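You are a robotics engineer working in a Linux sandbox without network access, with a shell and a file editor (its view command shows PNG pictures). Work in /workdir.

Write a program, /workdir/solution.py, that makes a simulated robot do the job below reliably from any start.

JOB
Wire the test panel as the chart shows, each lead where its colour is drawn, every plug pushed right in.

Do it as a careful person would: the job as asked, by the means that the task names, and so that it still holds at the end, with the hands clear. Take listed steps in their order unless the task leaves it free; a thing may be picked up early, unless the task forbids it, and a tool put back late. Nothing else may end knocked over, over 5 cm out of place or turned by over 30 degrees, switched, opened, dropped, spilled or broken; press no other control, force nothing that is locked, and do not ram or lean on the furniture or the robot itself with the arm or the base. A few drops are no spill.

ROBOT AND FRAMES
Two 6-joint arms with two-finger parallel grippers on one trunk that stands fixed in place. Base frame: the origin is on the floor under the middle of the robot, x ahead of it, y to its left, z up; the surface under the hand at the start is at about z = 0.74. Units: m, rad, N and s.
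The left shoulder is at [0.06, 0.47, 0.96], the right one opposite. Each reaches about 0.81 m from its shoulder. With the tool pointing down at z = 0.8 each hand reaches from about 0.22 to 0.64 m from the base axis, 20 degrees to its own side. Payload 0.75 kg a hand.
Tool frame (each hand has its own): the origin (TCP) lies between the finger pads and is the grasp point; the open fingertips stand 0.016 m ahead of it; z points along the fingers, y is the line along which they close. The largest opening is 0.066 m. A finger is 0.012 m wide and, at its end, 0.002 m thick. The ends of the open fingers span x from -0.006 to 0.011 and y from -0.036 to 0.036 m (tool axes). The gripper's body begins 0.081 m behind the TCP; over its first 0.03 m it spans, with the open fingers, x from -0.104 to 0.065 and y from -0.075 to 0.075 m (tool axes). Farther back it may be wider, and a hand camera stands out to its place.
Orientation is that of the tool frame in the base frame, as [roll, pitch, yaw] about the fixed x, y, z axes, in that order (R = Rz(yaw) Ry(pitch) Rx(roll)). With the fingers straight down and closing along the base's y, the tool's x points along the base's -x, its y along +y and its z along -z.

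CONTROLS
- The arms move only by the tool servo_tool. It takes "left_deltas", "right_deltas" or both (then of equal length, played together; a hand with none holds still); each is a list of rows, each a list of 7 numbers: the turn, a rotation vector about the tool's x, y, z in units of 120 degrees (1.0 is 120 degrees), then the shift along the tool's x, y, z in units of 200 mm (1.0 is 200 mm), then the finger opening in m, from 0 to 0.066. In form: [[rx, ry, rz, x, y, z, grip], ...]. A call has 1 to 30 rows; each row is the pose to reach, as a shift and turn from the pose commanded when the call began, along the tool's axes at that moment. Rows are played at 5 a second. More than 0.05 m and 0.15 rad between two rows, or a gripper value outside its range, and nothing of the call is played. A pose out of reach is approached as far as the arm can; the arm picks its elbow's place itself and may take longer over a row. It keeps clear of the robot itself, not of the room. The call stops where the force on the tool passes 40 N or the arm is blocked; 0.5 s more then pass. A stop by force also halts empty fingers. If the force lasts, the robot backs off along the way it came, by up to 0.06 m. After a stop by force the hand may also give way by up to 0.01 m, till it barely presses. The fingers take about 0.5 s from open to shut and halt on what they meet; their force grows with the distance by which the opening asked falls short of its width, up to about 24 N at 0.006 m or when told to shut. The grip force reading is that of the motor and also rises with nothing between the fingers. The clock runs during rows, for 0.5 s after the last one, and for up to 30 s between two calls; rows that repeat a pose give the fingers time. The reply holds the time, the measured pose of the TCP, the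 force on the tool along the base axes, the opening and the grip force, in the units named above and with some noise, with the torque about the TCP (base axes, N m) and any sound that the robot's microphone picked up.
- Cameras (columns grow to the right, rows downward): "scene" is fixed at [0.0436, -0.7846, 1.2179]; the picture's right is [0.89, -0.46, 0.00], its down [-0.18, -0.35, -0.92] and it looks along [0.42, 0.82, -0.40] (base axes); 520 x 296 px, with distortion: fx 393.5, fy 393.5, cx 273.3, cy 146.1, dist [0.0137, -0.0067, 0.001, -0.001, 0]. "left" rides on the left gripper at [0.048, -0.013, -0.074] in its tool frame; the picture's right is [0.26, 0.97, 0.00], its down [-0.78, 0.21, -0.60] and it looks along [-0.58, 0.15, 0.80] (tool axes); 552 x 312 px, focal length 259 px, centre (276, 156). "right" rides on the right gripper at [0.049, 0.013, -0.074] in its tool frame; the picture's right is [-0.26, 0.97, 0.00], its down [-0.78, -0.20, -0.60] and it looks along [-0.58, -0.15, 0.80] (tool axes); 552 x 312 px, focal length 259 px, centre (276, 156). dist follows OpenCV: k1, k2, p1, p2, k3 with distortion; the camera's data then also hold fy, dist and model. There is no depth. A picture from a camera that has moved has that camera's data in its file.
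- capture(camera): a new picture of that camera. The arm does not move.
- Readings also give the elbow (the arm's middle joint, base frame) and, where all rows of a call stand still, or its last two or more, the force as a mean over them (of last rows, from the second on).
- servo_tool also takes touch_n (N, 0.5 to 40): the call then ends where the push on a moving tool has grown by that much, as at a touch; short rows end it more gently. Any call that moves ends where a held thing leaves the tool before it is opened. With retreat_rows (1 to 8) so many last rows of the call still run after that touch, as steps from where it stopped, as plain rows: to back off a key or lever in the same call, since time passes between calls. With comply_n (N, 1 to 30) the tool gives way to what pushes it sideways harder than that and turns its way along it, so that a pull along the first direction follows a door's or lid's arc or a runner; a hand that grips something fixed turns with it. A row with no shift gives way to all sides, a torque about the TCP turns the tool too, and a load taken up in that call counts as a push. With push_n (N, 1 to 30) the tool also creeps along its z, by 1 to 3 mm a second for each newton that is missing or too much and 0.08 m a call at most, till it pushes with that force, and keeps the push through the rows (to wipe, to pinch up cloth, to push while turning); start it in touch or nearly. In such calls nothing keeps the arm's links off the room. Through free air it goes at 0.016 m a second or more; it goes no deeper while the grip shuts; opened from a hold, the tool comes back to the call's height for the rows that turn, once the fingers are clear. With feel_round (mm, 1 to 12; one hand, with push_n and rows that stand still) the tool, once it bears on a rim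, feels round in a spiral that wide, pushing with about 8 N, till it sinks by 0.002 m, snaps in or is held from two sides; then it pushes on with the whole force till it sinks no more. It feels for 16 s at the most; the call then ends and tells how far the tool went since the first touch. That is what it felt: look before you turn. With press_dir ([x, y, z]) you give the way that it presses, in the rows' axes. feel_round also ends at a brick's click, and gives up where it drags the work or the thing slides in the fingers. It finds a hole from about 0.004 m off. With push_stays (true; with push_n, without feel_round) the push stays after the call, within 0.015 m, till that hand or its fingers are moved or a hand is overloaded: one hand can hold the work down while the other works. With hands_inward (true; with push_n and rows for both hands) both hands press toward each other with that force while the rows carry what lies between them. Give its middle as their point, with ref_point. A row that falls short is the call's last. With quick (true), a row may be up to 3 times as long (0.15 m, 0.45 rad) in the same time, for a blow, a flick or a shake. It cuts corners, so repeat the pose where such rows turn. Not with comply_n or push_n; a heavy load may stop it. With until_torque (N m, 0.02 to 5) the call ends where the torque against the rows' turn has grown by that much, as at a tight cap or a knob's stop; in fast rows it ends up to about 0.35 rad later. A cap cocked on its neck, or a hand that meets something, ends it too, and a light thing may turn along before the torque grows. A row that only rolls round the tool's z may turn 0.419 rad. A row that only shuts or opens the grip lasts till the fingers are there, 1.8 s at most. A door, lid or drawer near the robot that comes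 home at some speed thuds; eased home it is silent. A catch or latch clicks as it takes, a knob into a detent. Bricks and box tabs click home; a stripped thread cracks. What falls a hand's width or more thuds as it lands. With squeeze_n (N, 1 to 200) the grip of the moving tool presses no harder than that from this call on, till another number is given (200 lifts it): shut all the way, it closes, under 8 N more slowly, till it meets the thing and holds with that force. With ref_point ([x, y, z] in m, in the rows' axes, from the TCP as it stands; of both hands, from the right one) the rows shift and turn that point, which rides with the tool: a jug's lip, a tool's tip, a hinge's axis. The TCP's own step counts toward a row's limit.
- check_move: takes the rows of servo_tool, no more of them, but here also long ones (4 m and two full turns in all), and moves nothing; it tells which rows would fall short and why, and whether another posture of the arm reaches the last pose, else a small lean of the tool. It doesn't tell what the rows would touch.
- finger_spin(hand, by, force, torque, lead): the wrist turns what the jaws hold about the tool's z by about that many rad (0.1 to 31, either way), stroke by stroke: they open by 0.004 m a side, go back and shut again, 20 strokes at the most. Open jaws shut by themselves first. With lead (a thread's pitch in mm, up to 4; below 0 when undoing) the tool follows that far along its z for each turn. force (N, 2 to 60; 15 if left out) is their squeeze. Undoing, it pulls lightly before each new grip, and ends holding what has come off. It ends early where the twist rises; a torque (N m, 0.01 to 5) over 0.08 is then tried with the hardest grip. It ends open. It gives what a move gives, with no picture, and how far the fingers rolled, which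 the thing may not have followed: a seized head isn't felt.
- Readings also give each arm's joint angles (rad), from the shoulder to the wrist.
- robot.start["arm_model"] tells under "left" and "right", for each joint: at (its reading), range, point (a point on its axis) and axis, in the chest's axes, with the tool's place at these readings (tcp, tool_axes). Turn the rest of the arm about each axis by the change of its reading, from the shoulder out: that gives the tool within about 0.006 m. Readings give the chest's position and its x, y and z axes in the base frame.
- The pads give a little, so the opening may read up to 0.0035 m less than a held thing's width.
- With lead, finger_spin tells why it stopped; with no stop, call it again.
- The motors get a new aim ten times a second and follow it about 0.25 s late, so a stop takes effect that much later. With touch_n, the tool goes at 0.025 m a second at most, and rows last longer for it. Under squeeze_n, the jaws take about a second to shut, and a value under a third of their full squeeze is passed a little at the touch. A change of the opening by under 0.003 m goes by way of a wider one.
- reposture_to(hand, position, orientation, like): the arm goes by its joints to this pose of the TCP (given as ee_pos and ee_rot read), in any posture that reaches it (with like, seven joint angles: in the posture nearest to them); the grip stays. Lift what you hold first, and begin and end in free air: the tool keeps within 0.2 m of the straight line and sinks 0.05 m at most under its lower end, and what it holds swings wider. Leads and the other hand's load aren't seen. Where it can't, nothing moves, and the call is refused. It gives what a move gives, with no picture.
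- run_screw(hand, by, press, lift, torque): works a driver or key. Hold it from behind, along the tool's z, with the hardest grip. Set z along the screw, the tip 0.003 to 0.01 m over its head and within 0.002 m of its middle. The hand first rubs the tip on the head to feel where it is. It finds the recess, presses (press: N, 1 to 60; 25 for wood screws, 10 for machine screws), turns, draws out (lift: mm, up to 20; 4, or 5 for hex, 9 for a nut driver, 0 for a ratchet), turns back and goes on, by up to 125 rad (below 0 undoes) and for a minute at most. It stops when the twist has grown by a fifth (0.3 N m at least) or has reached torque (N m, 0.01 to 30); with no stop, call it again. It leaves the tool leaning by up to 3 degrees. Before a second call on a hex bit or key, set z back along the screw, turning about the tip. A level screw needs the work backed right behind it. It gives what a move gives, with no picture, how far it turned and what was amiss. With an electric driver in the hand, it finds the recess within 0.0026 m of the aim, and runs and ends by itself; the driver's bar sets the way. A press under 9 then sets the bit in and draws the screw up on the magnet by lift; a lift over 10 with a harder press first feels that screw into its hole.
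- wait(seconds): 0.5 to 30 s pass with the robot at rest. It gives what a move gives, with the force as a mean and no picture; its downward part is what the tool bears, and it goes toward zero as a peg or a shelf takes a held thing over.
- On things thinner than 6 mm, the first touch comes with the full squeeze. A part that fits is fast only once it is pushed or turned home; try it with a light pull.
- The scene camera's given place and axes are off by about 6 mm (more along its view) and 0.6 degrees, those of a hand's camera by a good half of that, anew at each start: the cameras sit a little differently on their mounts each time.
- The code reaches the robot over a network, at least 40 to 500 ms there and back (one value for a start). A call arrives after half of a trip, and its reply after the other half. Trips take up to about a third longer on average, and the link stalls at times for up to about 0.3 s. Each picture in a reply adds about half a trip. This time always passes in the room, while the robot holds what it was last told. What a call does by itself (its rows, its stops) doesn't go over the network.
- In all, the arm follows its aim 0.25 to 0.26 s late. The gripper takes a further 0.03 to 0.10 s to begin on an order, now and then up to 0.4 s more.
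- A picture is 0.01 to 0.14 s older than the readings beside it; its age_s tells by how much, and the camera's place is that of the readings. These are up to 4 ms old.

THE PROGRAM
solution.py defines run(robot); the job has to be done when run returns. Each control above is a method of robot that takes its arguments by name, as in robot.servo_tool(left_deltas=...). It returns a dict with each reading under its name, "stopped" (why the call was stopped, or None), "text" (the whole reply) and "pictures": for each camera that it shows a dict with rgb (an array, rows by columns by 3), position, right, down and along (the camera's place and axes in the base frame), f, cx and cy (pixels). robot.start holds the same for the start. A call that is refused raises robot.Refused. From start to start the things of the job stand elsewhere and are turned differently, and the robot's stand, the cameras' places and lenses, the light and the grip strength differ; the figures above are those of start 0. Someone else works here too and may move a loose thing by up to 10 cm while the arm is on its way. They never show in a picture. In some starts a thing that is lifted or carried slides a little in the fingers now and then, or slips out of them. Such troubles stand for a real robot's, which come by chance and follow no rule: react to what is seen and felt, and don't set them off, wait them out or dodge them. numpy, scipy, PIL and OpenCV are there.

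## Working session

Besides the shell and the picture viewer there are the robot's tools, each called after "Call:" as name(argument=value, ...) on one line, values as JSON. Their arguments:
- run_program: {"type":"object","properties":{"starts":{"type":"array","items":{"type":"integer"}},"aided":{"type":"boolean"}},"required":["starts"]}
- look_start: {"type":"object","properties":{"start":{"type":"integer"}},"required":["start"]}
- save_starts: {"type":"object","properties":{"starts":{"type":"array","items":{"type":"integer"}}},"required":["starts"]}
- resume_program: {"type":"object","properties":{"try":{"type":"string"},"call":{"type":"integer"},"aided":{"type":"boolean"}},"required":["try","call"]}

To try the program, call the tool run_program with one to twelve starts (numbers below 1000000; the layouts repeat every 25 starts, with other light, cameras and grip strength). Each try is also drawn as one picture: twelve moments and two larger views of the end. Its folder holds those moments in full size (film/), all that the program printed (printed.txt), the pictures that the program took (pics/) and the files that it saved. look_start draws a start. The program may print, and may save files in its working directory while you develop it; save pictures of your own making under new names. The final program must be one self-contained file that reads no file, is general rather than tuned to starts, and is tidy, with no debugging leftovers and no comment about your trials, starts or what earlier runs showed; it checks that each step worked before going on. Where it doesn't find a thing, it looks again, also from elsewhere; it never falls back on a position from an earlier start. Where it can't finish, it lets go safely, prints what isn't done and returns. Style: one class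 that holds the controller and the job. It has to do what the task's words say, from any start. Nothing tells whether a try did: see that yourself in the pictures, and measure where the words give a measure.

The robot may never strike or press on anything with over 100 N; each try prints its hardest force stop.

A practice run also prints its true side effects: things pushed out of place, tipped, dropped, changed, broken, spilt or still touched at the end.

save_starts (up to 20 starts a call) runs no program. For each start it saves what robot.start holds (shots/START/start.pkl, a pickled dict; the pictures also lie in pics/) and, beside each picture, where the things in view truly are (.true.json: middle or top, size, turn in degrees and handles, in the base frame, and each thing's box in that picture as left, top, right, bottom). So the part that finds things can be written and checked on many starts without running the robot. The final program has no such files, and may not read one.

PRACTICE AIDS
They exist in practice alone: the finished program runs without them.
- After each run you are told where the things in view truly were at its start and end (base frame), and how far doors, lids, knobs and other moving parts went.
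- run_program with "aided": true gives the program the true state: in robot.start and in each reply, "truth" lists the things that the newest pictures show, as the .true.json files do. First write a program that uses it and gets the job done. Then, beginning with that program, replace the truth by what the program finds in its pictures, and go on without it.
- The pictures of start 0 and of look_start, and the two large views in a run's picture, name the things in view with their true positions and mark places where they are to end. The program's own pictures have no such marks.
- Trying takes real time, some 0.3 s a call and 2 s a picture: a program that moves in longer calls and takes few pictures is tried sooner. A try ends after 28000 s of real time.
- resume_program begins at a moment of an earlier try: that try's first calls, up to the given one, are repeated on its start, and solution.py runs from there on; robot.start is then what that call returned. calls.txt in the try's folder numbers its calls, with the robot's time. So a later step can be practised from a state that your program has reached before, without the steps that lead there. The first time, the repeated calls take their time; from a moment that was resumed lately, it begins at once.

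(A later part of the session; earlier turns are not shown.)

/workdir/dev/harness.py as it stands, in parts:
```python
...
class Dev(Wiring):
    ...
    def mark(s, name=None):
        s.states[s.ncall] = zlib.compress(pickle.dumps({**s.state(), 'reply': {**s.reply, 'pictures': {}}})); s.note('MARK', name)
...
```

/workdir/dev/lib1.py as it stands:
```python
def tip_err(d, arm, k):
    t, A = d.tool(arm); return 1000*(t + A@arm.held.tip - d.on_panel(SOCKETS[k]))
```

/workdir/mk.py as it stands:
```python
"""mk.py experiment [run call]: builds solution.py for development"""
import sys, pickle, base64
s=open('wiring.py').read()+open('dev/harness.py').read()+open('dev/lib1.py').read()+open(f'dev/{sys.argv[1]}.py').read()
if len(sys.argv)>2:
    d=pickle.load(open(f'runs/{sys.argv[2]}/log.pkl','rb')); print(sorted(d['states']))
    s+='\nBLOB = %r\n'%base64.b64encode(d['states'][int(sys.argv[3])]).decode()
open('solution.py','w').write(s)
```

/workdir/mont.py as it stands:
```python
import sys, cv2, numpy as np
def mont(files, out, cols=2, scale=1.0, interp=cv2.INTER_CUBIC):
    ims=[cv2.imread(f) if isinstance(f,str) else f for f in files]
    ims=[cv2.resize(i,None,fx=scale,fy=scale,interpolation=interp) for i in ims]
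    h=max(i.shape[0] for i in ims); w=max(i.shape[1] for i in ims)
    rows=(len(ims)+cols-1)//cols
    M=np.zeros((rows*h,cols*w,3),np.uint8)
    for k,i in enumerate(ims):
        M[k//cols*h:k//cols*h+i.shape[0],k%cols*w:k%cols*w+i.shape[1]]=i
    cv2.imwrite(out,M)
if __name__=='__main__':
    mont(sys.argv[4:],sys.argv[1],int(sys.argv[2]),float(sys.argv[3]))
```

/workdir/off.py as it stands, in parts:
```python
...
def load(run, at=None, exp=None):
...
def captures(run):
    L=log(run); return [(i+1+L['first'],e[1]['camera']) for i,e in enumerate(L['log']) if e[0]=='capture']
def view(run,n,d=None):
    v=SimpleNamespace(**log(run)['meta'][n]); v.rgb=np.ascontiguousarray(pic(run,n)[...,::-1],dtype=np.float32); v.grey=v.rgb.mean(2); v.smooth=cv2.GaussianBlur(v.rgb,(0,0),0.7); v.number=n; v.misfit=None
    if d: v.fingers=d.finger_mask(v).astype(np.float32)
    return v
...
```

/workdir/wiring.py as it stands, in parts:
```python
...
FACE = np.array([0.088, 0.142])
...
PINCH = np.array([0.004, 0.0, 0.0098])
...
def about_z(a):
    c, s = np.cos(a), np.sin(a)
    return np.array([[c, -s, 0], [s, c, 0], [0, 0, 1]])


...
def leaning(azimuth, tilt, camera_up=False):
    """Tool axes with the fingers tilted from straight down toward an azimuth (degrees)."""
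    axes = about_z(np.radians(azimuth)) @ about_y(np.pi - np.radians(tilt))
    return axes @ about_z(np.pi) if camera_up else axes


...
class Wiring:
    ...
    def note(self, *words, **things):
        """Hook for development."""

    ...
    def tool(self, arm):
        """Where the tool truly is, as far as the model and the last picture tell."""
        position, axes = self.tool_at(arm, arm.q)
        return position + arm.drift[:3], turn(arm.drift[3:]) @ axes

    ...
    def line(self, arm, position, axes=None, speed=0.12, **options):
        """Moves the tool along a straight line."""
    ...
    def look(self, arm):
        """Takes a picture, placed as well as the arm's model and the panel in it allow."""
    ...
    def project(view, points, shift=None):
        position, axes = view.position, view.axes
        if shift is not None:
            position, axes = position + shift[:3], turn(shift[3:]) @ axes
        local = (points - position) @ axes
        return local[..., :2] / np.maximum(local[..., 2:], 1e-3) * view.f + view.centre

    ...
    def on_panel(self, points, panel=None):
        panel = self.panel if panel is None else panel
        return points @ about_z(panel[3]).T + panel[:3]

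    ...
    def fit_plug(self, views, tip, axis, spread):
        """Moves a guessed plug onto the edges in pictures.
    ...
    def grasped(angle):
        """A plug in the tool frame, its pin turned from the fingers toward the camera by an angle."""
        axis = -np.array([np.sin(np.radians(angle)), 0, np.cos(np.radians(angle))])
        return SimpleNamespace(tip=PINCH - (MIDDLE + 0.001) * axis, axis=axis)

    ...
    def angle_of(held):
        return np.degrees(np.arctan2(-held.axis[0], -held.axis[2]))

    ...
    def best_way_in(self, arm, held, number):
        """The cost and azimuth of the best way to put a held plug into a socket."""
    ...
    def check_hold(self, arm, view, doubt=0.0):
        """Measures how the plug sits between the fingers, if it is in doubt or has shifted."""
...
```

Call:
resume_program(try="runs/020_start0", call=155)

```text
start 0: the program ran to its end; ended at 293 s after 30 calls; force stops 0; side effects: white lead a is still touched; picture: runs/021_start0/film.png
truly, at the start (base frame, m): red test lead middle [0.37, -0.336, 0.754]; red test plug middle [0.35, -0.24, 0.757], turned -97.0 degrees; red test plug middle [0.39, -0.24, 0.757], turned -86.0 degrees; orange test lead middle [0.45, 0.276, 0.754]; orange test plug middle [0.43, 0.18, 0.757], turned -96.0 degrees; orange test plug middle [0.47, 0.18, 0.757], turned -84.0 degrees; yellow test lead middle [0.292, -0.066, 0.754]; yellow test plug middle [0.272, 0.03, 0.757], turned -72.0 degrees; yellow test plug middle [0.312, 0.03, 0.757], turned -106.0 degrees; black test lead middle [0.53, -0.336, 0.754]; black test plug middle [0.51, -0.24, 0.757], turned -106.0 degrees; black test plug middle [0.55, -0.24, 0.757], turned -57.0 degrees; pink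 test lead middle [0.29, 0.276, 0.754]; pink test plug middle [0.27, 0.18, 0.757], turned -116.0 degrees; pink test plug middle [0.31, 0.18, 0.757], turned -57.0 degrees; blue test lead middle [0.53, 0.276, 0.754]
truly, at the end (base frame, m): red test lead middle [0.37, -0.336, 0.754]; red test plug middle [0.35, -0.24, 0.757], turned -114.0 degrees; red test plug middle [0.39, -0.24, 0.757], turned -14.0 degrees; orange test lead middle [0.45, 0.276, 0.754]; yellow test lead middle [0.491, -0.187, 0.829]; yellow test plug middle [0.439, -0.144, 0.803], turned -152.0 degrees; yellow test plug middle [0.495, -0.144, 0.805], turned -157.0 degrees; black test lead middle [0.53, -0.336, 0.754]; black test plug middle [0.51, -0.24, 0.757], turned -119.0 degrees; black test plug middle [0.55, -0.24, 0.757], turned -68.0 degrees; pink test lead middle [0.29, 0.276, 0.754]; pink test plug middle [0.27, 0.18, 0.757], turned -106.0 degrees; pink test plug middle [0.31, 0.18, 0.757], turned -48.0 degrees; green test lead middle [0.29, -0.336, 0.754]; green test plug middle [0.27, -0.24, 0.757], turned -121.0 degrees; green test plug middle [0.31, -0.24, 0.757], turned -69.0 degrees
 159   272    16 fix left 17 17 [-0.7646 0.0093 0.2014] [0.0183 0.0381 -0.0771] 0.1385
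 161   274    19 MARK ready
 162   274    21 hold [34.4 0.1 9.1] 90.07 [0.4252] was [33.9 0.2 9.1] 89.81 1.717
 163   274    22 fix left 16 16 [-0.5431 0.0688 0.1712] [-0.0337 0.0528 -0.0552] 0.1008
 163   274    22 stereo [33.8 -0.5 12.4] 86.58 [0.3704 0.2004] True edge s 40.71 r 5.081 [0.5, 1.3, 3.2] tool [-9.7 -1.3 13.3]
 165   276    26 hold [33.4 -0.4 16.6] 75 [0.4162] was [34.4 0.1 9.1] 90.07 4.399
 166   276    28 fix left 17 17 [-0.3352 -0.05 0.4687] [0.0332 -0.0115 -0.0663] 0.1306
 166   276    28 stereo [33 -0.6 17.2] 75.97 [0.3915 0.2635] True edge s 41.54 r 3.348 [-1.3, -3.2, 9.3] tool [-9.7 -0.9 8.5]
 168   279    31 hold [32 0.1 19] 66.13 [0.4608] was [33.4 -0.4 16.6] 75 4.199
 169   279    33 fix left 17 17 [-0.254 0.0415 0.5137] [0.0476 0.0086 -0.0992] 0.1126
 169   279    33 stereo [32.1 0.4 18.6] 66.57 [0.4584 0.1905] True edge s 43.06 r 3.516 [-5.2, -5.2, 9.7] tool [-9.5 0 3]
 171   281    36 hold [29.2 -0.1 25] 55.51 [0.3776] was [32 0.1 19] 66.13 4.357
 172   281    39 fix left 17 17 [-0.1987 0.0434 0.4106] [0.0238 -0.0045 -0.0634] 0.1064
 172   281    39 stereo [28.9 0.4 25.4] 55.27 [0.3493 0.2094] True edge s 47.09 r 1.658 [-6.3, -6.8, 7.4] tool [-9.7 1.8 -2.8]
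 174   284    42 hold [29 -0.1 25.4] 55.08 [0.3406] was [29.2 -0.1 25] 55.51 0.3659
 175   284    44 fix left 17 17 [-0.1281 -0.02 0.3963] [0.0258 -0.0167 -0.0455] 0.1138
 175   284    44 stereo [29 0.3 25.1] 54.74 [0.3958 0.2108] True edge s 48.48 r 2.353 [-5.6, -4.5, 6.7] tool [-10.1 1.8 -4.6]
 177   286    48 hold [28.8 0.1 25.6] 54.94 [0.35] was [29 -0.1 25.4] 55.08 0.2774
 178   286    49 fix left 17 17 [-0.1052 -0.2424 0.3366] [-0.0022 -0.0106 -0.033] 0.1246
 178   286    49 stereo [28.9 0.3 25.3] 54.84 [0.3846 0.1786] True edge s 49.97 r 1.784 [-1.0, 0.1, -4.5] tool [-10.2 0.4 -6.5]
 180   288    53 hold [29.4 0.4 23.2] 53.31 [0.4004] was [28.8 0.1 25.6] 54.94 2.811
 181   288    54 fix left 17 17 [-0.1087 -0.1865 0.2052] [-0.0037 -0.0166 -0.0158] 0.1294
 181   288    54 stereo [29.3 0.5 23.2] 52.85 [0.4705 0.0949] True edge s 49.02 r 2.564 [3.7, 7.3, -3.0] tool [-10.2 0.3 -6.4]
 183   291    58 hold [28.4 0.4 24.7] 49.95 [0.4028] was [29.4 0.4 23.2] 53.31 1.769
 184   291    60 fix left 16 16 [-0.1673 -0.0652 0.257] [-0.0121 -0.006 -0.0187] 0.1252
 184   291    60 stereo [28.3 0.3 24.9] 49.61 [0.4358 0.0993] True edge s 52.12 r 1.965 [-6.8, -6.0, 4.5] tool [-10.3 0.9 -10.3]
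```

```bash
cd /workdir && cat > t.py <<'E'
from off import *
run='021_start0'
d,G=load(run,161)
ims=[]
edge=d.on_panel(np.array([-0.088,-0.1,0]))
for n,c in captures(run):
    if c=='left' and n>161:
        v=view(run,n,d); c=d.project(v,edge+[-0.01,0,0]); s=4; half=52
        M=np.array([[s,0,(half-c[0])*s],[0,s,(half-c[1])*s]])
        im=cv2.warpAffine((255*(v.rgb[...,::-1]/255)**0.6).astype(np.uint8),M,(2*half*s,)*2,flags=cv2.INTER_CUBIC)
        for p in (edge,edge+[0,0.02,0],edge+[0,0.04,0],edge-[0,0,0.042]):
            cv2.circle(im,tuple(np.round(M@np.r_[d.project(v,p),1]).astype(int).tolist()),2,(0,0,255),-1)
        im=im[::-1,::-1].copy(); cv2.putText(im,str(n),(4,16),0,0.55,(0,255,255),2); ims.append(im)
mont(ims,'v/a.png',4,1.0)
E
python t.py
```

```text
(no output)
```

View /workdir/v/a.png

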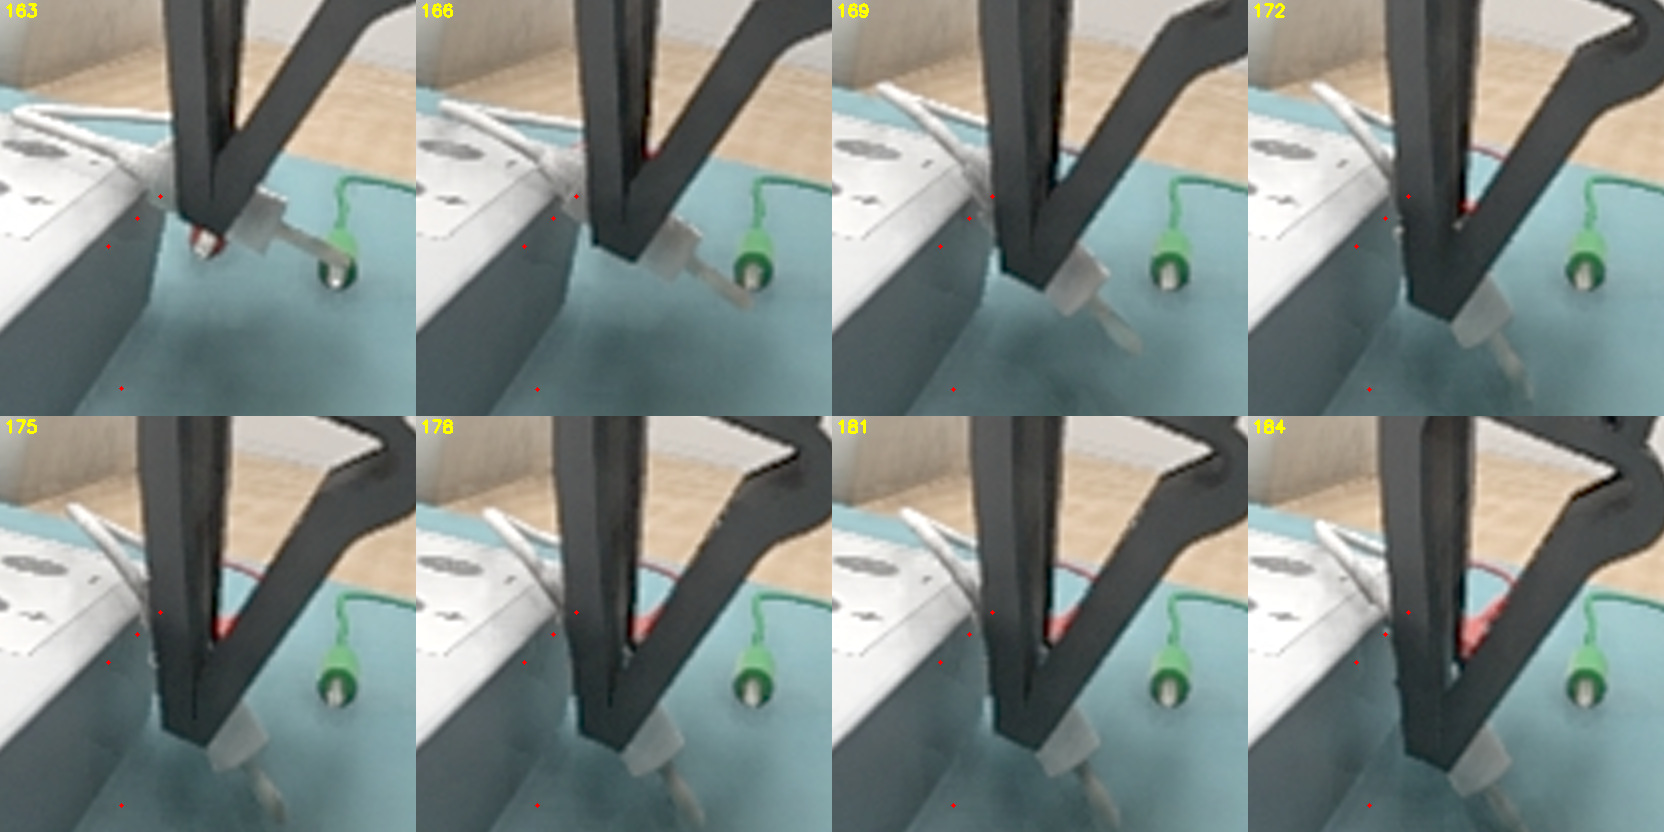

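```bash
cd /workdir && cat > dev/e14.py <<'E'
def experiment(d):
    L, arm = d.arms['left'], d.arms['right']
    axes = about_z(d.panel[3]) @ leaning(0, 24)
    edge = d.on_panel(np.array([-FACE[0], -0.10, 0]))
    held = arm.held
    centre = held.tip + (PINCH - held.tip) @ held.axis * held.axis
    def at(x, z): return edge + np.array([x, 0, z])*1e-3 - axes @ centre
    d.line(arm, at(-10, 20), axes); d.look(arm)
    for x, z in ((-9.5, 6), (-8.5, 0), (-7, -5), (-5, -9), (-3, -11), (0, -11), (4, -11)):
        d.line(arm, at(x, z), axes, speed=0.03)
        v = d.look(arm); d.check_hold(arm, v, 20); w = d.look(L)
        p, R = d.tool(arm)
        fit = d.fit_plug([v, w], p + R@arm.held.tip, R@arm.held.axis, np.diag([0.002]*3+[0.1]*3)**2)
        h = SimpleNamespace(tip=R.T@(fit.tip-p), axis=R.T@fit.axis)
        e = edge - fit.tip
        d.note((x, z), 'stereo', 1000*h.tip, d.angle_of(h), fit.support, w.fixed, 'edge s', 1000*e@fit.axis, 'r', 1000*np.linalg.norm(np.cross(e, fit.axis)), d.reply['right_ft_force'], 'pinch', 1000*(p+R@centre-edge))
    d.line(arm, at(-20, -5), axes); d.line(arm, at(-20, 50), axes); d.check_hold(arm, d.look(arm), 20); d.look(L); d.mark('pivoted')
E
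python mk.py e14 021_start0 161
```

```text
[161]
```

Call:
resume_program(try="runs/021_start0", call=161)

```text
start 0: the program ran to its end; ended at 297 s after 27 calls; force stops 0; side effects: white lead a is still touched; picture: runs/022_start0/film.png
truly, at the start (base frame, m): red test lead middle [0.37, -0.336, 0.754]; red test plug middle [0.35, -0.24, 0.757], turned -97.0 degrees; red test plug middle [0.39, -0.24, 0.757], turned -86.0 degrees; orange test lead middle [0.45, 0.276, 0.754]; orange test plug middle [0.43, 0.18, 0.757], turned -96.0 degrees; orange test plug middle [0.47, 0.18, 0.757], turned -84.0 degrees; yellow test lead middle [0.292, -0.066, 0.754]; yellow test plug middle [0.272, 0.03, 0.757], turned -72.0 degrees; yellow test plug middle [0.312, 0.03, 0.757], turned -106.0 degrees; black test lead middle [0.53, -0.336, 0.754]; black test plug middle [0.51, -0.24, 0.757], turned -106.0 degrees; black test plug middle [0.55, -0.24, 0.757], turned -57.0 degrees; pink test lead middle [0.29, 0.276, 0.754]; pink test plug middle [0.27, 0.18, 0.757], turned -116.0 degrees; pink test plug middle [0.31, 0.18, 0.757], turned -57.0 degrees; blue test lead middle [0.53, 0.276, 0.754]
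truly, at the end (base frame, m): red test lead middle [0.37, -0.336, 0.754]; red test plug middle [0.35, -0.24, 0.757], turned -125.0 degrees; red test plug middle [0.39, -0.24, 0.757], turned -12.0 degrees; yellow test lead middle [0.491, -0.187, 0.829]; yellow test plug middle [0.439, -0.144, 0.803], turned -152.0 degrees; yellow test plug middle [0.495, -0.144, 0.805], turned -157.0 degrees; black test lead middle [0.53, -0.336, 0.754]; black test plug middle [0.51, -0.24, 0.757], turned -132.0 degrees; black test plug middle [0.55, -0.24, 0.757], turned -86.0 degrees; pink test lead middle [0.29, 0.276, 0.754]; pink test plug middle [0.27, 0.18, 0.757], turned -90.0 degrees; pink test plug middle [0.31, 0.18, 0.757], turned -39.0 degrees; blue test lead middle [0.53, 0.276, 0.754]; green test lead middle [0.29, -0.336, 0.754]; green test plug middle [0.27, -0.24, 0.757], turned -132.0 degrees; green test plug middle [0.31, -0.24, 0.757], turned -86.0 degrees
 165   277     7 hold [34.6 0.1 9.5] 88.11 [0.4289] was [33.9 0.2 9.1] 89.81 2.461
 166   277     8 fix left 17 17 [-0.385 0.0069 0.3009] [-0.0045 0.0313 -0.1091] 0.1404
 166   277     8 (-9.5, 6) stereo [34.4 -0.1 10.4] 87.44 [0.397 0.2688] True edge s 36.06 r 10.77 [0.3, 1.3, 3.5] pinch [-9.9 0.5 7.1]
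 168   280    11 hold [34.6 0 11.6] 83.58 [0.3889] was [34.6 0.1 9.5] 88.11 1.378
 169   280    13 fix left 17 17 [-0.4199 -0.0225 0.4354] [0.0139 0.0159 -0.1014] 0.114
 169   280    13 (-8.5, 0) stereo [33.9 -0.2 13.9] 81.37 [0.2539 0.2678] True edge s 36.33 r 6.001 [-7.5, -9.9, 10.3] pinch [-8.5 -0 2]
 171   282    16 hold [32.2 0.1 18.8] 68.98 [0.4158] was [34.6 0 11.6] 83.58 4.762
 172   282    18 fix left 17 17 [-0.3836 -0.0423 0.2847] [0.01 -0.0045 -0.0749] 0.1301
 172   282    18 (-7, -5) stereo [32.1 0.4 19.2] 69.69 [0.4343 0.2277] True edge s 37.33 r 3.464 [-7.5, -8.4, 13.5] pinch [-7.4 1.8 -3.1]
 174   285    22 hold [30.2 0 21.5] 60.17 [0.4233] was [32.2 0.1 18.8] 68.98 4.254
 175   285    24 fix left 17 17 [-0.2258 -0.109 0.1896] [0.0058 -0.0102 -0.0467] 0.1292
 175   285    24 (-5, -9) stereo [30.2 0.5 21.4] 59.97 [0.3942 0.1288] True edge s 43.04 r 2.919 [-5.3, -4.8, 4.1] pinch [-7.5 2.8 -12]
 177   287    26 hold [30.2 0 21.4] 60.28 [0.4562] was [30.2 0 21.5] 60.17 0.06225
 178   287    28 fix left 17 17 [-0.3087 -0.0766 0.3397] [0.0028 -0.0182 -0.0209] 0.1381
 178   287    28 (-3, -11) stereo [30.3 0.4 21.2] 60.3 [0.4009 0.1545] True edge s 42.99 r 2.996 [-5.2, -6.3, 1.6] pinch [-7.4 2.9 -12.1]
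 180   290    32 hold [29.9 0.1 21.9] 58.56 [0.4498] was [30.2 0 21.4] 60.28 0.5531
 181   290    33 fix left 16 16 [-0.3579 -0.0655 0.3473] [-0.004 -0.0095 0.002] 0.1525
 181   290    33 (0, -11) stereo [30 0.5 21.6] 57.81 [0.4373 0.129] True edge s 42.93 r 3.726 [-9.1, -7.3, 5.0] pinch [-7.3 2.8 -12.3]
 183   292    37 hold [26.5 -0.2 26.8] 45.07 [0.3594] was [29.9 0.1 21.9] 58.56 6.51
 184   292    39 fix left 15 15 [-0.4094 -0.1895 0.3402] [-0.0065 0.0015 0.0238] 0.1226
 184   292    39 (4, -11) stereo [26.1 0.1 27.4] 45.52 [0.2631 0.2141] True edge s 44.27 r 4.492 [-8.7, -4.8, 3.6] pinch [-5.1 4.6 -14.8]
 187   296    44 fix right 6 7 [-0.1341 -0.3723 0.6285] [-0.0617 0.0162 0.1019] 0.5152
 187   296    44 hold [27.9 0.4 25.3] 49.29 [0.5137] was [26.5 -0.2 26.8] 45.07 3.211
 188   296    46 fix left 17 17 [-0.2761 -0.0461 0.2082] [-0.0702 0.011 0.0216] 0.1047
 188   296    46 MARK pivoted
```

```bash
cd /workdir && sed -i 's/    d.line(arm, at(-10, 20), axes); d.look(arm)/    d.line(arm, at(-10, 20), axes); d.note(d.set_grip(arm, 0.0, squeeze_n=6), d.reply["right_gripper_force"]); d.look(arm)/; s/    d.line(arm, at(-20, -5), axes); /    d.note(d.set_grip(arm, 0.0, squeeze_n=200)); d.line(arm, at(-20, -5), axes); /; s/((-9.5, 6), (-8.5, 0), (-7, -5), (-5, -9), (-3, -11), (0, -11), (4, -11))/((-9, 2), (-7, -4), (-4, -8), (-1, -10), (3, -10))/' dev/e14.py && python mk.py e14 021_start0 161
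```

```text
[161]
```

Call:
resume_program(try="runs/021_start0", call=161)

```text
start 0: the program ran to its end; ended at 295 s after 23 calls; force stops 0; side effects: white lead a is still touched; picture: runs/023_start0/film.png
truly, at the start (base frame, m): red test lead middle [0.37, -0.336, 0.754]; red test plug middle [0.35, -0.24, 0.757], turned -97.0 degrees; red test plug middle [0.39, -0.24, 0.757], turned -86.0 degrees; orange test lead middle [0.45, 0.276, 0.754]; orange test plug middle [0.43, 0.18, 0.757], turned -96.0 degrees; orange test plug middle [0.47, 0.18, 0.757], turned -84.0 degrees; yellow test lead middle [0.292, -0.066, 0.754]; yellow test plug middle [0.272, 0.03, 0.757], turned -72.0 degrees; yellow test plug middle [0.312, 0.03, 0.757], turned -106.0 degrees; black test lead middle [0.53, -0.336, 0.754]; black test plug middle [0.51, -0.24, 0.757], turned -106.0 degrees; black test plug middle [0.55, -0.24, 0.757], turned -57.0 degrees; pink test lead middle [0.29, 0.276, 0.754]; pink test plug middle [0.27, 0.18, 0.757], turned -116.0 degrees; pink test plug middle [0.31, 0.18, 0.757], turned -57.0 degrees; blue test lead middle [0.53, 0.276, 0.754]
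truly, at the end (base frame, m): red test lead middle [0.37, -0.336, 0.754]; red test plug middle [0.35, -0.24, 0.757], turned -87.0 degrees; red test plug middle [0.39, -0.24, 0.757], turned -11.0 degrees; yellow test lead middle [0.491, -0.187, 0.829]; yellow test plug middle [0.439, -0.144, 0.803], turned -152.0 degrees; yellow test plug middle [0.495, -0.144, 0.805], turned -157.0 degrees; black test lead middle [0.53, -0.336, 0.754]; black test plug middle [0.51, -0.24, 0.757], turned -97.0 degrees; black test plug middle [0.55, -0.24, 0.757], turned -52.0 degrees; pink test lead middle [0.29, 0.276, 0.754]; pink test plug middle [0.27, 0.18, 0.757], turned -121.0 degrees; pink test plug middle [0.31, 0.18, 0.757], turned -58.0 degrees; blue test lead middle [0.53, 0.276, 0.754]; green test lead middle [0.29, -0.336, 0.754]; green test plug middle [0.27, -0.24, 0.757], turned -96.0 degrees; green test plug middle [0.31, -0.24, 0.757], turned -49.0 degrees
 163   277     4 0.0117 7.5
 166   279     8 hold [34.5 0.1 9.6] 88.33 [0.3983] was [33.9 0.2 9.1] 89.81 2.422
 167   279    10 fix left 17 17 [-0.5226 0.4289 0.3364] [0.0085 0.0384 -0.1158] 0.1202
 167   279    10 (-9, 2) stereo [34.3 -0 11.4] 85.91 [0.3655 0.2678] True edge s 35.26 r 5.943 [1.0, 1.3, 5.8] pinch [-7.2 0.5 3.1]
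 169   282    15 hold [31.6 0.1 19.8] 67.23 [0.4025] was [34.5 0.1 9.6] 88.33 6.751
 170   282    16 fix left 17 17 [-0.4 0.2731 0.2991] [0.0142 0.0142 -0.0882] 0.1098
 170   282    16 (-7, -4) stereo [31.3 0.3 20.6] 66.52 [0.3656 0.3334] True edge s 36.27 r 3.545 [-5.2, -5.4, 7.0] pinch [-6.9 0.7 -2.7]
 172   284    21 hold [28.3 -0.2 25.2] 54.4 [0.3661] was [31.6 0.1 19.8] 67.23 6.323
 173   284    22 fix left 17 17 [-0.3703 0.3365 0.2669] [0.0048 0.0064 -0.0716] 0.1085
 173   284    22 (-4, -8) stereo [28.2 -0 25.6] 55.24 [0.3796 0.3167] True edge s 39.41 r 1.826 [-4.8, -3.9, 5.1] pinch [-6.3 1.8 -7.9]
 175   286    27 hold [26.8 -0.3 26.6] 49.35 [0.311] was [28.3 -0.2 25.2] 54.4 3.286
 176   286    28 fix left 17 17 [-0.3315 0.3171 0.255] [-0.0082 -0.008 -0.0649] 0.1156
 176   286    28 (-1, -10) stereo [26.3 -0.1 27.5] 48.39 [0.2755 0.2221] True edge s 41.78 r 1.597 [-5.7, -6.0, 4.2] pinch [-5.2 2 -11.8]
 178   289    31 hold [25.7 -0.6 27.5] 45.18 [0.3801] was [26.8 -0.3 26.6] 49.35 2.585
 179   289    33 fix left 16 16 [-0.3747 0.1969 0.2563] [-0.0208 -0.01 -0.0411] 0.1205
 179   289    33 (3, -10) stereo [25.4 -0.1 28.1] 44.51 [0.2814 0.1188] True edge s 41.9 r 2.932 [-10.1, -5.9, 4.4] pinch [-5.1 2.1 -12.3]
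 180   292    35 0.0112
 183   294    41 fix right 8 8 [-0.1439 -0.0196 0.1941] [0.0078 -0.0495 -0.0391] 0.1282
 183   294    41 hold [26.2 0.2 26.6] 45.95 [0.522] was [25.7 -0.6 27.5] 45.18 1.233
 184   294    42 fix left 16 16 [-0.0782 -0.1208 0.2177] [-0.0312 0.028 -0.0109] 0.08965
 184   294    42 MARK pivoted
```

```bash
cd /workdir && cat > t.py <<'E'
from off import *
d,G=load('021_start0',161)
for a in d.arms.values(): a.calibration*=0; a.drift*=0
order=[5,12,0,6,1,2,3,4,7,16,11,14,8,17,10,13,9,15]
for sx,sy in ((0,-0.05),(0.05,-0.05),(0,0.1),(0.05,0.1),(0,0),(0.05,0.05)):
    d.panel=np.array([0.438+sx,-0.031+sy,0.793,0])
    print('shift',sx,sy)
    for th in (38,45,52):
        for h in ('left','right'):
            d.seated={}; row=''
            for n in order:
                c,az=d.best_way_in(d.arms[h],d.grasped(th),n); d.seated[n]=1
                row+=' %2d:%3.1f/%-4s'%(n,c,az) if az is not None else ' %2d:  -     '%n
            print(th,h[0],row)
E
python t.py
```

```text
shift 0 -0.05
38 l   5:  -      12:  -       0:0.2/-20   6:0.2/-20   1:1.0/-30   2:0.5/-30   3:  -       4:  -       7:0.6/-20  16:0.6/-60  11:  -      14:0.2/-20   8:1.0/-20  17:  -      10:1.3/-60  13:0.5/-20   9:1.1/-20  15:0.2/-20 
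38 r   5:0.4/0    12:0.4/0     0:0.1/30    6:0.1/30    1:0.5/30    2:0.2/20    3:0.7/10    4:1.1/-20   7:0.5/20   16:0.3/10   11:1.2/0    14:0.2/20    8:0.7/20   17:0.7/80   10:0.9/-30  13:0.6/20    9:1.2/10   15:0.3/20  
45 l   5:  -      12:  -       0:0.2/-20   6:0.2/-20   1:1.2/-20   2:0.6/-20   3:3.3/-60   4:  -       7:0.7/-20  16:0.2/-50  11:  -      14:0.2/-20   8:1.2/-30  17:  -      10:0.9/-40  13:0.5/-20   9:1.3/-20  15:0.2/-20 
45 r   5:0.4/0    12:0.4/10    0:0.2/20    6:0.2/20    1:0.6/80    2:0.3/10    3:0.8/0     4:1.1/-20   7:0.5/20   16:0.4/20   11:1.2/0    14:0.2/20    8:0.9/20   17:0.7/20   10:1.0/-30  13:0.7/20    9:1.4/0    15:0.3/20  
52 l   5:  -      12:  -       0:0.3/-20   6:0.3/-20   1:1.3/-90   2:0.8/-20   3:2.2/-40   4:  -       7:0.7/-20  16:0.3/-40  11:  -      14:0.3/-20   8:1.4/-30  17:  -      10:0.8/-30  13:0.6/-20   9:1.4/-10  15:0.2/-20 
52 r   5:0.4/10   12:0.4/20    0:0.2/20    6:0.3/20    1:0.7/80    2:0.3/10    3:0.8/0     4:1.1/-20   7:0.5/20   16:0.4/20   11:1.2/0    14:0.3/20    8:1.0/20   17:0.7/20   10:1.2/-30  13:0.7/20    9:1.4/0    15:0.3/20  
shift 0.05 -0.05
38 l   5:  -      12:  -       0:0.1/-30   6:0.2/-20   1:1.0/-30   2:  -       3:  -       4:  -       7:0.6/-20  16:  -      11:  -      14:0.2/-20   8:1.0/-20  17:  -      10:  -      13:0.5/-20   9:2.6/-40  15:0.2/-20 
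38 r   5:0.3/0    12:0.4/0     0:0.3/40    6:0.1/30    1:0.4/40    2:0.1/20    3:0.7/20    4:1.1/-20   7:0.4/30   16:0.4/0    11:1.1/0    14:0.2/20    8:0.7/20   17:0.7/70   10:0.9/-30  13:0.6/20    9:1.2/10   15:0.3/10  
45 l   5:  -      12:  -       0:0.2/-20   6:0.2/-20   1:1.2/-20   2:2.9/-50   3:  -       4:  -       7:0.6/-20  16:  -      11:  -      14:0.2/-20   8:1.2/-30  17:  -      10:  -      13:0.5/-20   9:1.4/-30  15:0.2/-20 
45 r   5:0.4/0    12:0.4/0     0:0.1/30    6:0.2/20    1:0.6/70    2:0.3/10    3:0.8/0     4:1.1/-20   7:0.5/20   16:0.4/10   11:1.2/0    14:0.2/20    8:0.9/20   17:0.7/10   10:1.0/-30  13:0.7/20    9:1.3/0    15:0.3/10  
52 l   5:  -      12:  -       0:0.3/-10   6:0.3/-20   1:1.8/-30   2:0.9/-30   3:  -       4:  -       7:0.7/-20  16:0.8/-60  11:  -      14:0.3/-20   8:1.5/-30  17:  -      10:2.3/-50  13:0.6/-20   9:1.6/-20  15:0.2/-20 
52 r   5:0.4/0    12:0.4/10    0:0.2/20    6:0.2/20    1:0.6/70    2:0.3/10    3:0.8/0     4:1.1/-20   7:0.5/20   16:0.4/20   11:1.2/0    14:0.3/20    8:1.0/20   17:0.7/20   10:1.2/-30  13:0.7/20    9:1.4/0    15:0.3/20  
shift 0 0.1
38 l   5:0.1/-30  12:0.1/-30   0:0.4/0     6:0.4/0     1:0.9/40    2:0.4/10    3:0.6/-20   4:0.8/-30   7:0.7/-10  16:0.2/-30  11:0.9/-80  14:0.3/-10   8:0.9/30   17:0.6/-20  10:0.7/-20  13:0.7/-10   9:1.2/-20  15:0.2/-20 
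38 r   5:0.2/20   12:0.2/20    0:  -       6:  -       1:  -       2:  -       3:0.5/30    4:1.0/30    7:  -      16:0.2/20   11:1.1/0    14:0.2/60    8:0.6/40   17:0.5/20   10:1.2/20   13:  -       9:1.1/20   15:0.2/20  
45 l   5:0.2/-30  12:0.2/-20   0:0.4/0     6:0.4/-10   1:0.9/40    2:0.4/10    3:0.7/-10   4:0.8/-20   7:0.8/-10  16:0.2/-20  11:1.1/-80  14:0.3/-20   8:1.0/30   17:0.7/-20  10:0.9/-20  13:0.7/-20   9:1.4/0    15:0.3/-20 
45 r   5:0.3/10   12:0.3/20    0:  -       6:  -       1:  -       2:0.2/40    3:0.6/30    4:1.2/-10   7:  -      16:0.2/20   11:1.1/0    14:0.2/40    8:0.6/30   17:0.5/20   10:1.5/10   13:  -       9:1.3/10   15:0.2/20  
52 l   5:0.2/-20  12:0.2/-20   0:0.4/-10   6:0.4/-20   1:0.9/40    2:0.5/10    3:0.7/-10   4:0.9/-20   7:0.8/10   16:0.3/-20  11:1.1/0    14:0.4/-20   8:1.1/30   17:0.7/-20  10:1.0/-20  13:0.7/-20   9:1.4/0    15:0.3/-20 
52 r   5:0.3/20   12:0.3/20    0:  -       6:  -       1:  -       2:0.3/30    3:0.9/10    4:1.2/-10   7:1.0/50   16:0.3/20   11:1.1/0    14:0.2/30    8:0.8/30   17:0.6/20   10:1.9/30   13:2.8/60    9:1.4/10   15:0.2/20  
shift 0.05 0.1
38 l   5:  -      12:0.1/-30   0:0.3/0     6:0.4/0     1:0.8/40    2:0.4/10    3:0.6/-20   4:0.7/-30   7:0.7/0    16:0.2/-30  11:0.8/-70  14:0.3/-10   8:0.9/30   17:0.6/-20  10:0.7/-20  13:0.7/-70   9:1.2/-20  15:0.3/-20 
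38 r   5:0.1/20   12:0.2/20    0:  -       6:  -       1:  -       2:  -       3:  -       4:1.0/30    7:  -      16:0.2/20   11:1.1/0    14:  -       8:  -      17:0.5/20   10:1.1/20   13:  -       9:1.4/30   15:0.2/20  
45 l   5:0.1/-30  12:0.2/-30   0:0.4/0     6:0.4/0     1:0.9/40    2:0.4/10    3:0.7/-10   4:0.8/-20   7:0.8/10   16:0.2/-20  11:1.0/-80  14:0.4/-10   8:1.0/30   17:0.6/-20  10:0.9/-20  13:0.7/-10   9:1.3/0    15:0.3/-20 
45 r   5:0.3/10   12:0.3/10    0:  -       6:  -       1:  -       2:  -       3:0.7/30    4:1.2/20    7:  -      16:0.2/20   11:1.1/0    14:0.4/60    8:1.2/60   17:0.5/20   10:1.5/10   13:  -       9:1.4/20   15:0.2/20  
52 l   5:0.2/-20  12:0.2/-20   0:0.4/0     6:0.4/-10   1:0.9/40    2:0.4/10    3:0.7/-10   4:0.8/-20   7:0.8/10   16:0.3/-20  11:1.1/0    14:0.4/-20   8:1.1/30   17:0.7/-20  10:1.0/-20  13:0.7/-20   9:1.4/0    15:0.3/-20 
52 r   5:0.3/10   12:0.3/20    0:  -       6:  -       1:  -       2:  -       3:1.0/30    4:1.8/30    7:  -      16:0.3/20   11:1.1/0    14:0.9/70    8:1.2/40   17:0.6/20   10:2.0/30   13:  -       9:1.6/20   15:0.2/20  
shift 0 0
38 l   5:  -      12:  -       0:0.3/-10   6:0.3/-10   1:0.9/20    2:0.4/-20   3:0.7/-20   4:  -       7:0.7/-20  16:0.1/-30  11:0.7/-60  14:0.2/-20   8:1.0/20   17:1.8/-80  10:0.5/-30  13:0.6/-20   9:1.1/-20  15:0.2/-20 
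38 r   5:0.3/0    12:0.3/10    0:0.4/50    6:0.1/30    1:0.4/50    2:0.2/20    3:0.6/20    4:1.1/-20   7:0.4/30   16:0.3/10   11:1.1/0    14:0.2/30    8:0.5/30   17:0.7/10   10:0.9/-30  13:0.6/20    9:1.1/20   15:0.2/20  
45 l   5:  -      12:  -       0:0.3/-10   6:0.3/-10   1:1.0/20    2:0.4/0     3:0.6/-20   4:  -       7:0.7/-20  16:0.2/-30  11:1.0/-80  14:0.3/-20   8:1.1/20   17:1.2/-90  10:0.6/-30  13:0.6/-20   9:1.3/-10  15:0.2/-20 
45 r   5:0.4/0    12:0.4/10    0:0.2/30    6:0.2/30    1:0.5/30    2:0.2/20    3:0.8/0     4:1.1/-20   7:0.5/30   16:0.3/20   11:1.2/0    14:0.2/20    8:0.8/20   17:0.6/20   10:1.0/-30  13:0.6/20    9:1.3/0    15:0.3/20  
52 l   5:  -      12:0.8/-50   0:0.4/-10   6:0.3/-20   1:1.0/20    2:0.4/0     3:0.7/-10   4:1.4/-40   7:0.7/10   16:0.2/-20  11:1.3/-90  14:0.3/-20   8:1.2/10   17:0.7/-30  10:0.8/-30  13:0.6/-20   9:1.3/0    15:0.3/-20 
52 r   5:0.4/10   12:0.4/20    0:0.2/30    6:0.2/20    1:0.7/80    2:0.3/20    3:0.8/0     4:1.1/-20   7:0.5/20   16:0.4/20   11:1.2/0    14:0.3/20    8:1.0/20   17:0.6/20   10:1.2/-30  13:0.7/20    9:1.4/0    15:0.3/20  
shift 0.05 0.05
38 l   5:  -      12:  -       0:0.2/-10   6:0.3/-10   1:0.9/20    2:0.4/-20   3:0.6/-20   4:  -       7:0.7/-10  16:0.1/-30  11:0.8/-60  14:0.3/-10   8:1.0/20   17:0.7/-30  10:0.5/-30  13:0.7/-10   9:1.1/-20  15:0.2/-20 
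38 r   5:0.2/10   12:0.3/10    0:  -       6:  -       1:  -       2:0.4/40    3:0.5/30    4:1.0/20    7:  -      16:0.2/20   11:1.1/0    14:0.1/30    8:0.5/30   17:0.6/10   10:1.2/20   13:  -       9:1.1/20   15:0.2/20  
45 l   5:  -      12:0.2/-40   0:0.4/0     6:0.3/-10   1:1.0/20    2:0.4/0     3:0.6/-20   4:1.1/-40   7:0.7/-10  16:0.2/-30  11:0.9/-70  14:0.3/-10   8:1.1/30   17:0.6/-20  10:0.8/-20  13:0.7/-10   9:1.3/-10  15:0.2/-20 
45 r   5:0.3/10   12:0.3/10    0:  -       6:  -       1:  -       2:0.1/30    3:0.7/20    4:1.2/-10   7:0.4/40   16:0.3/20   11:1.1/0    14:0.2/30    8:0.6/30   17:0.7/10   10:1.2/-10  13:1.6/40    9:1.3/10   15:0.2/20  
52 l   5:  -      12:0.2/-30   0:0.4/-10   6:0.4/-10   1:1.0/20    2:0.4/10    3:0.7/-10   4:1.0/-30   7:0.7/10   16:0.2/-20  11:1.3/-90  14:0.3/-20   8:1.2/10   17:0.7/-20  10:1.0/-20  13:0.6/-20   9:1.3/0    15:0.3/-20 
52 r   5:0.3/10   12:0.4/10    0:  -       6:  -       1:  -       2:0.2/20    3:0.9/10    4:1.2/-10   7:0.4/30   16:0.3/20   11:1.2/0    14:0.2/20    8:0.9/30   17:0.6/20   10:1.2/-10  13:1.6/40    9:1.3/0    15:0.3/20  
```

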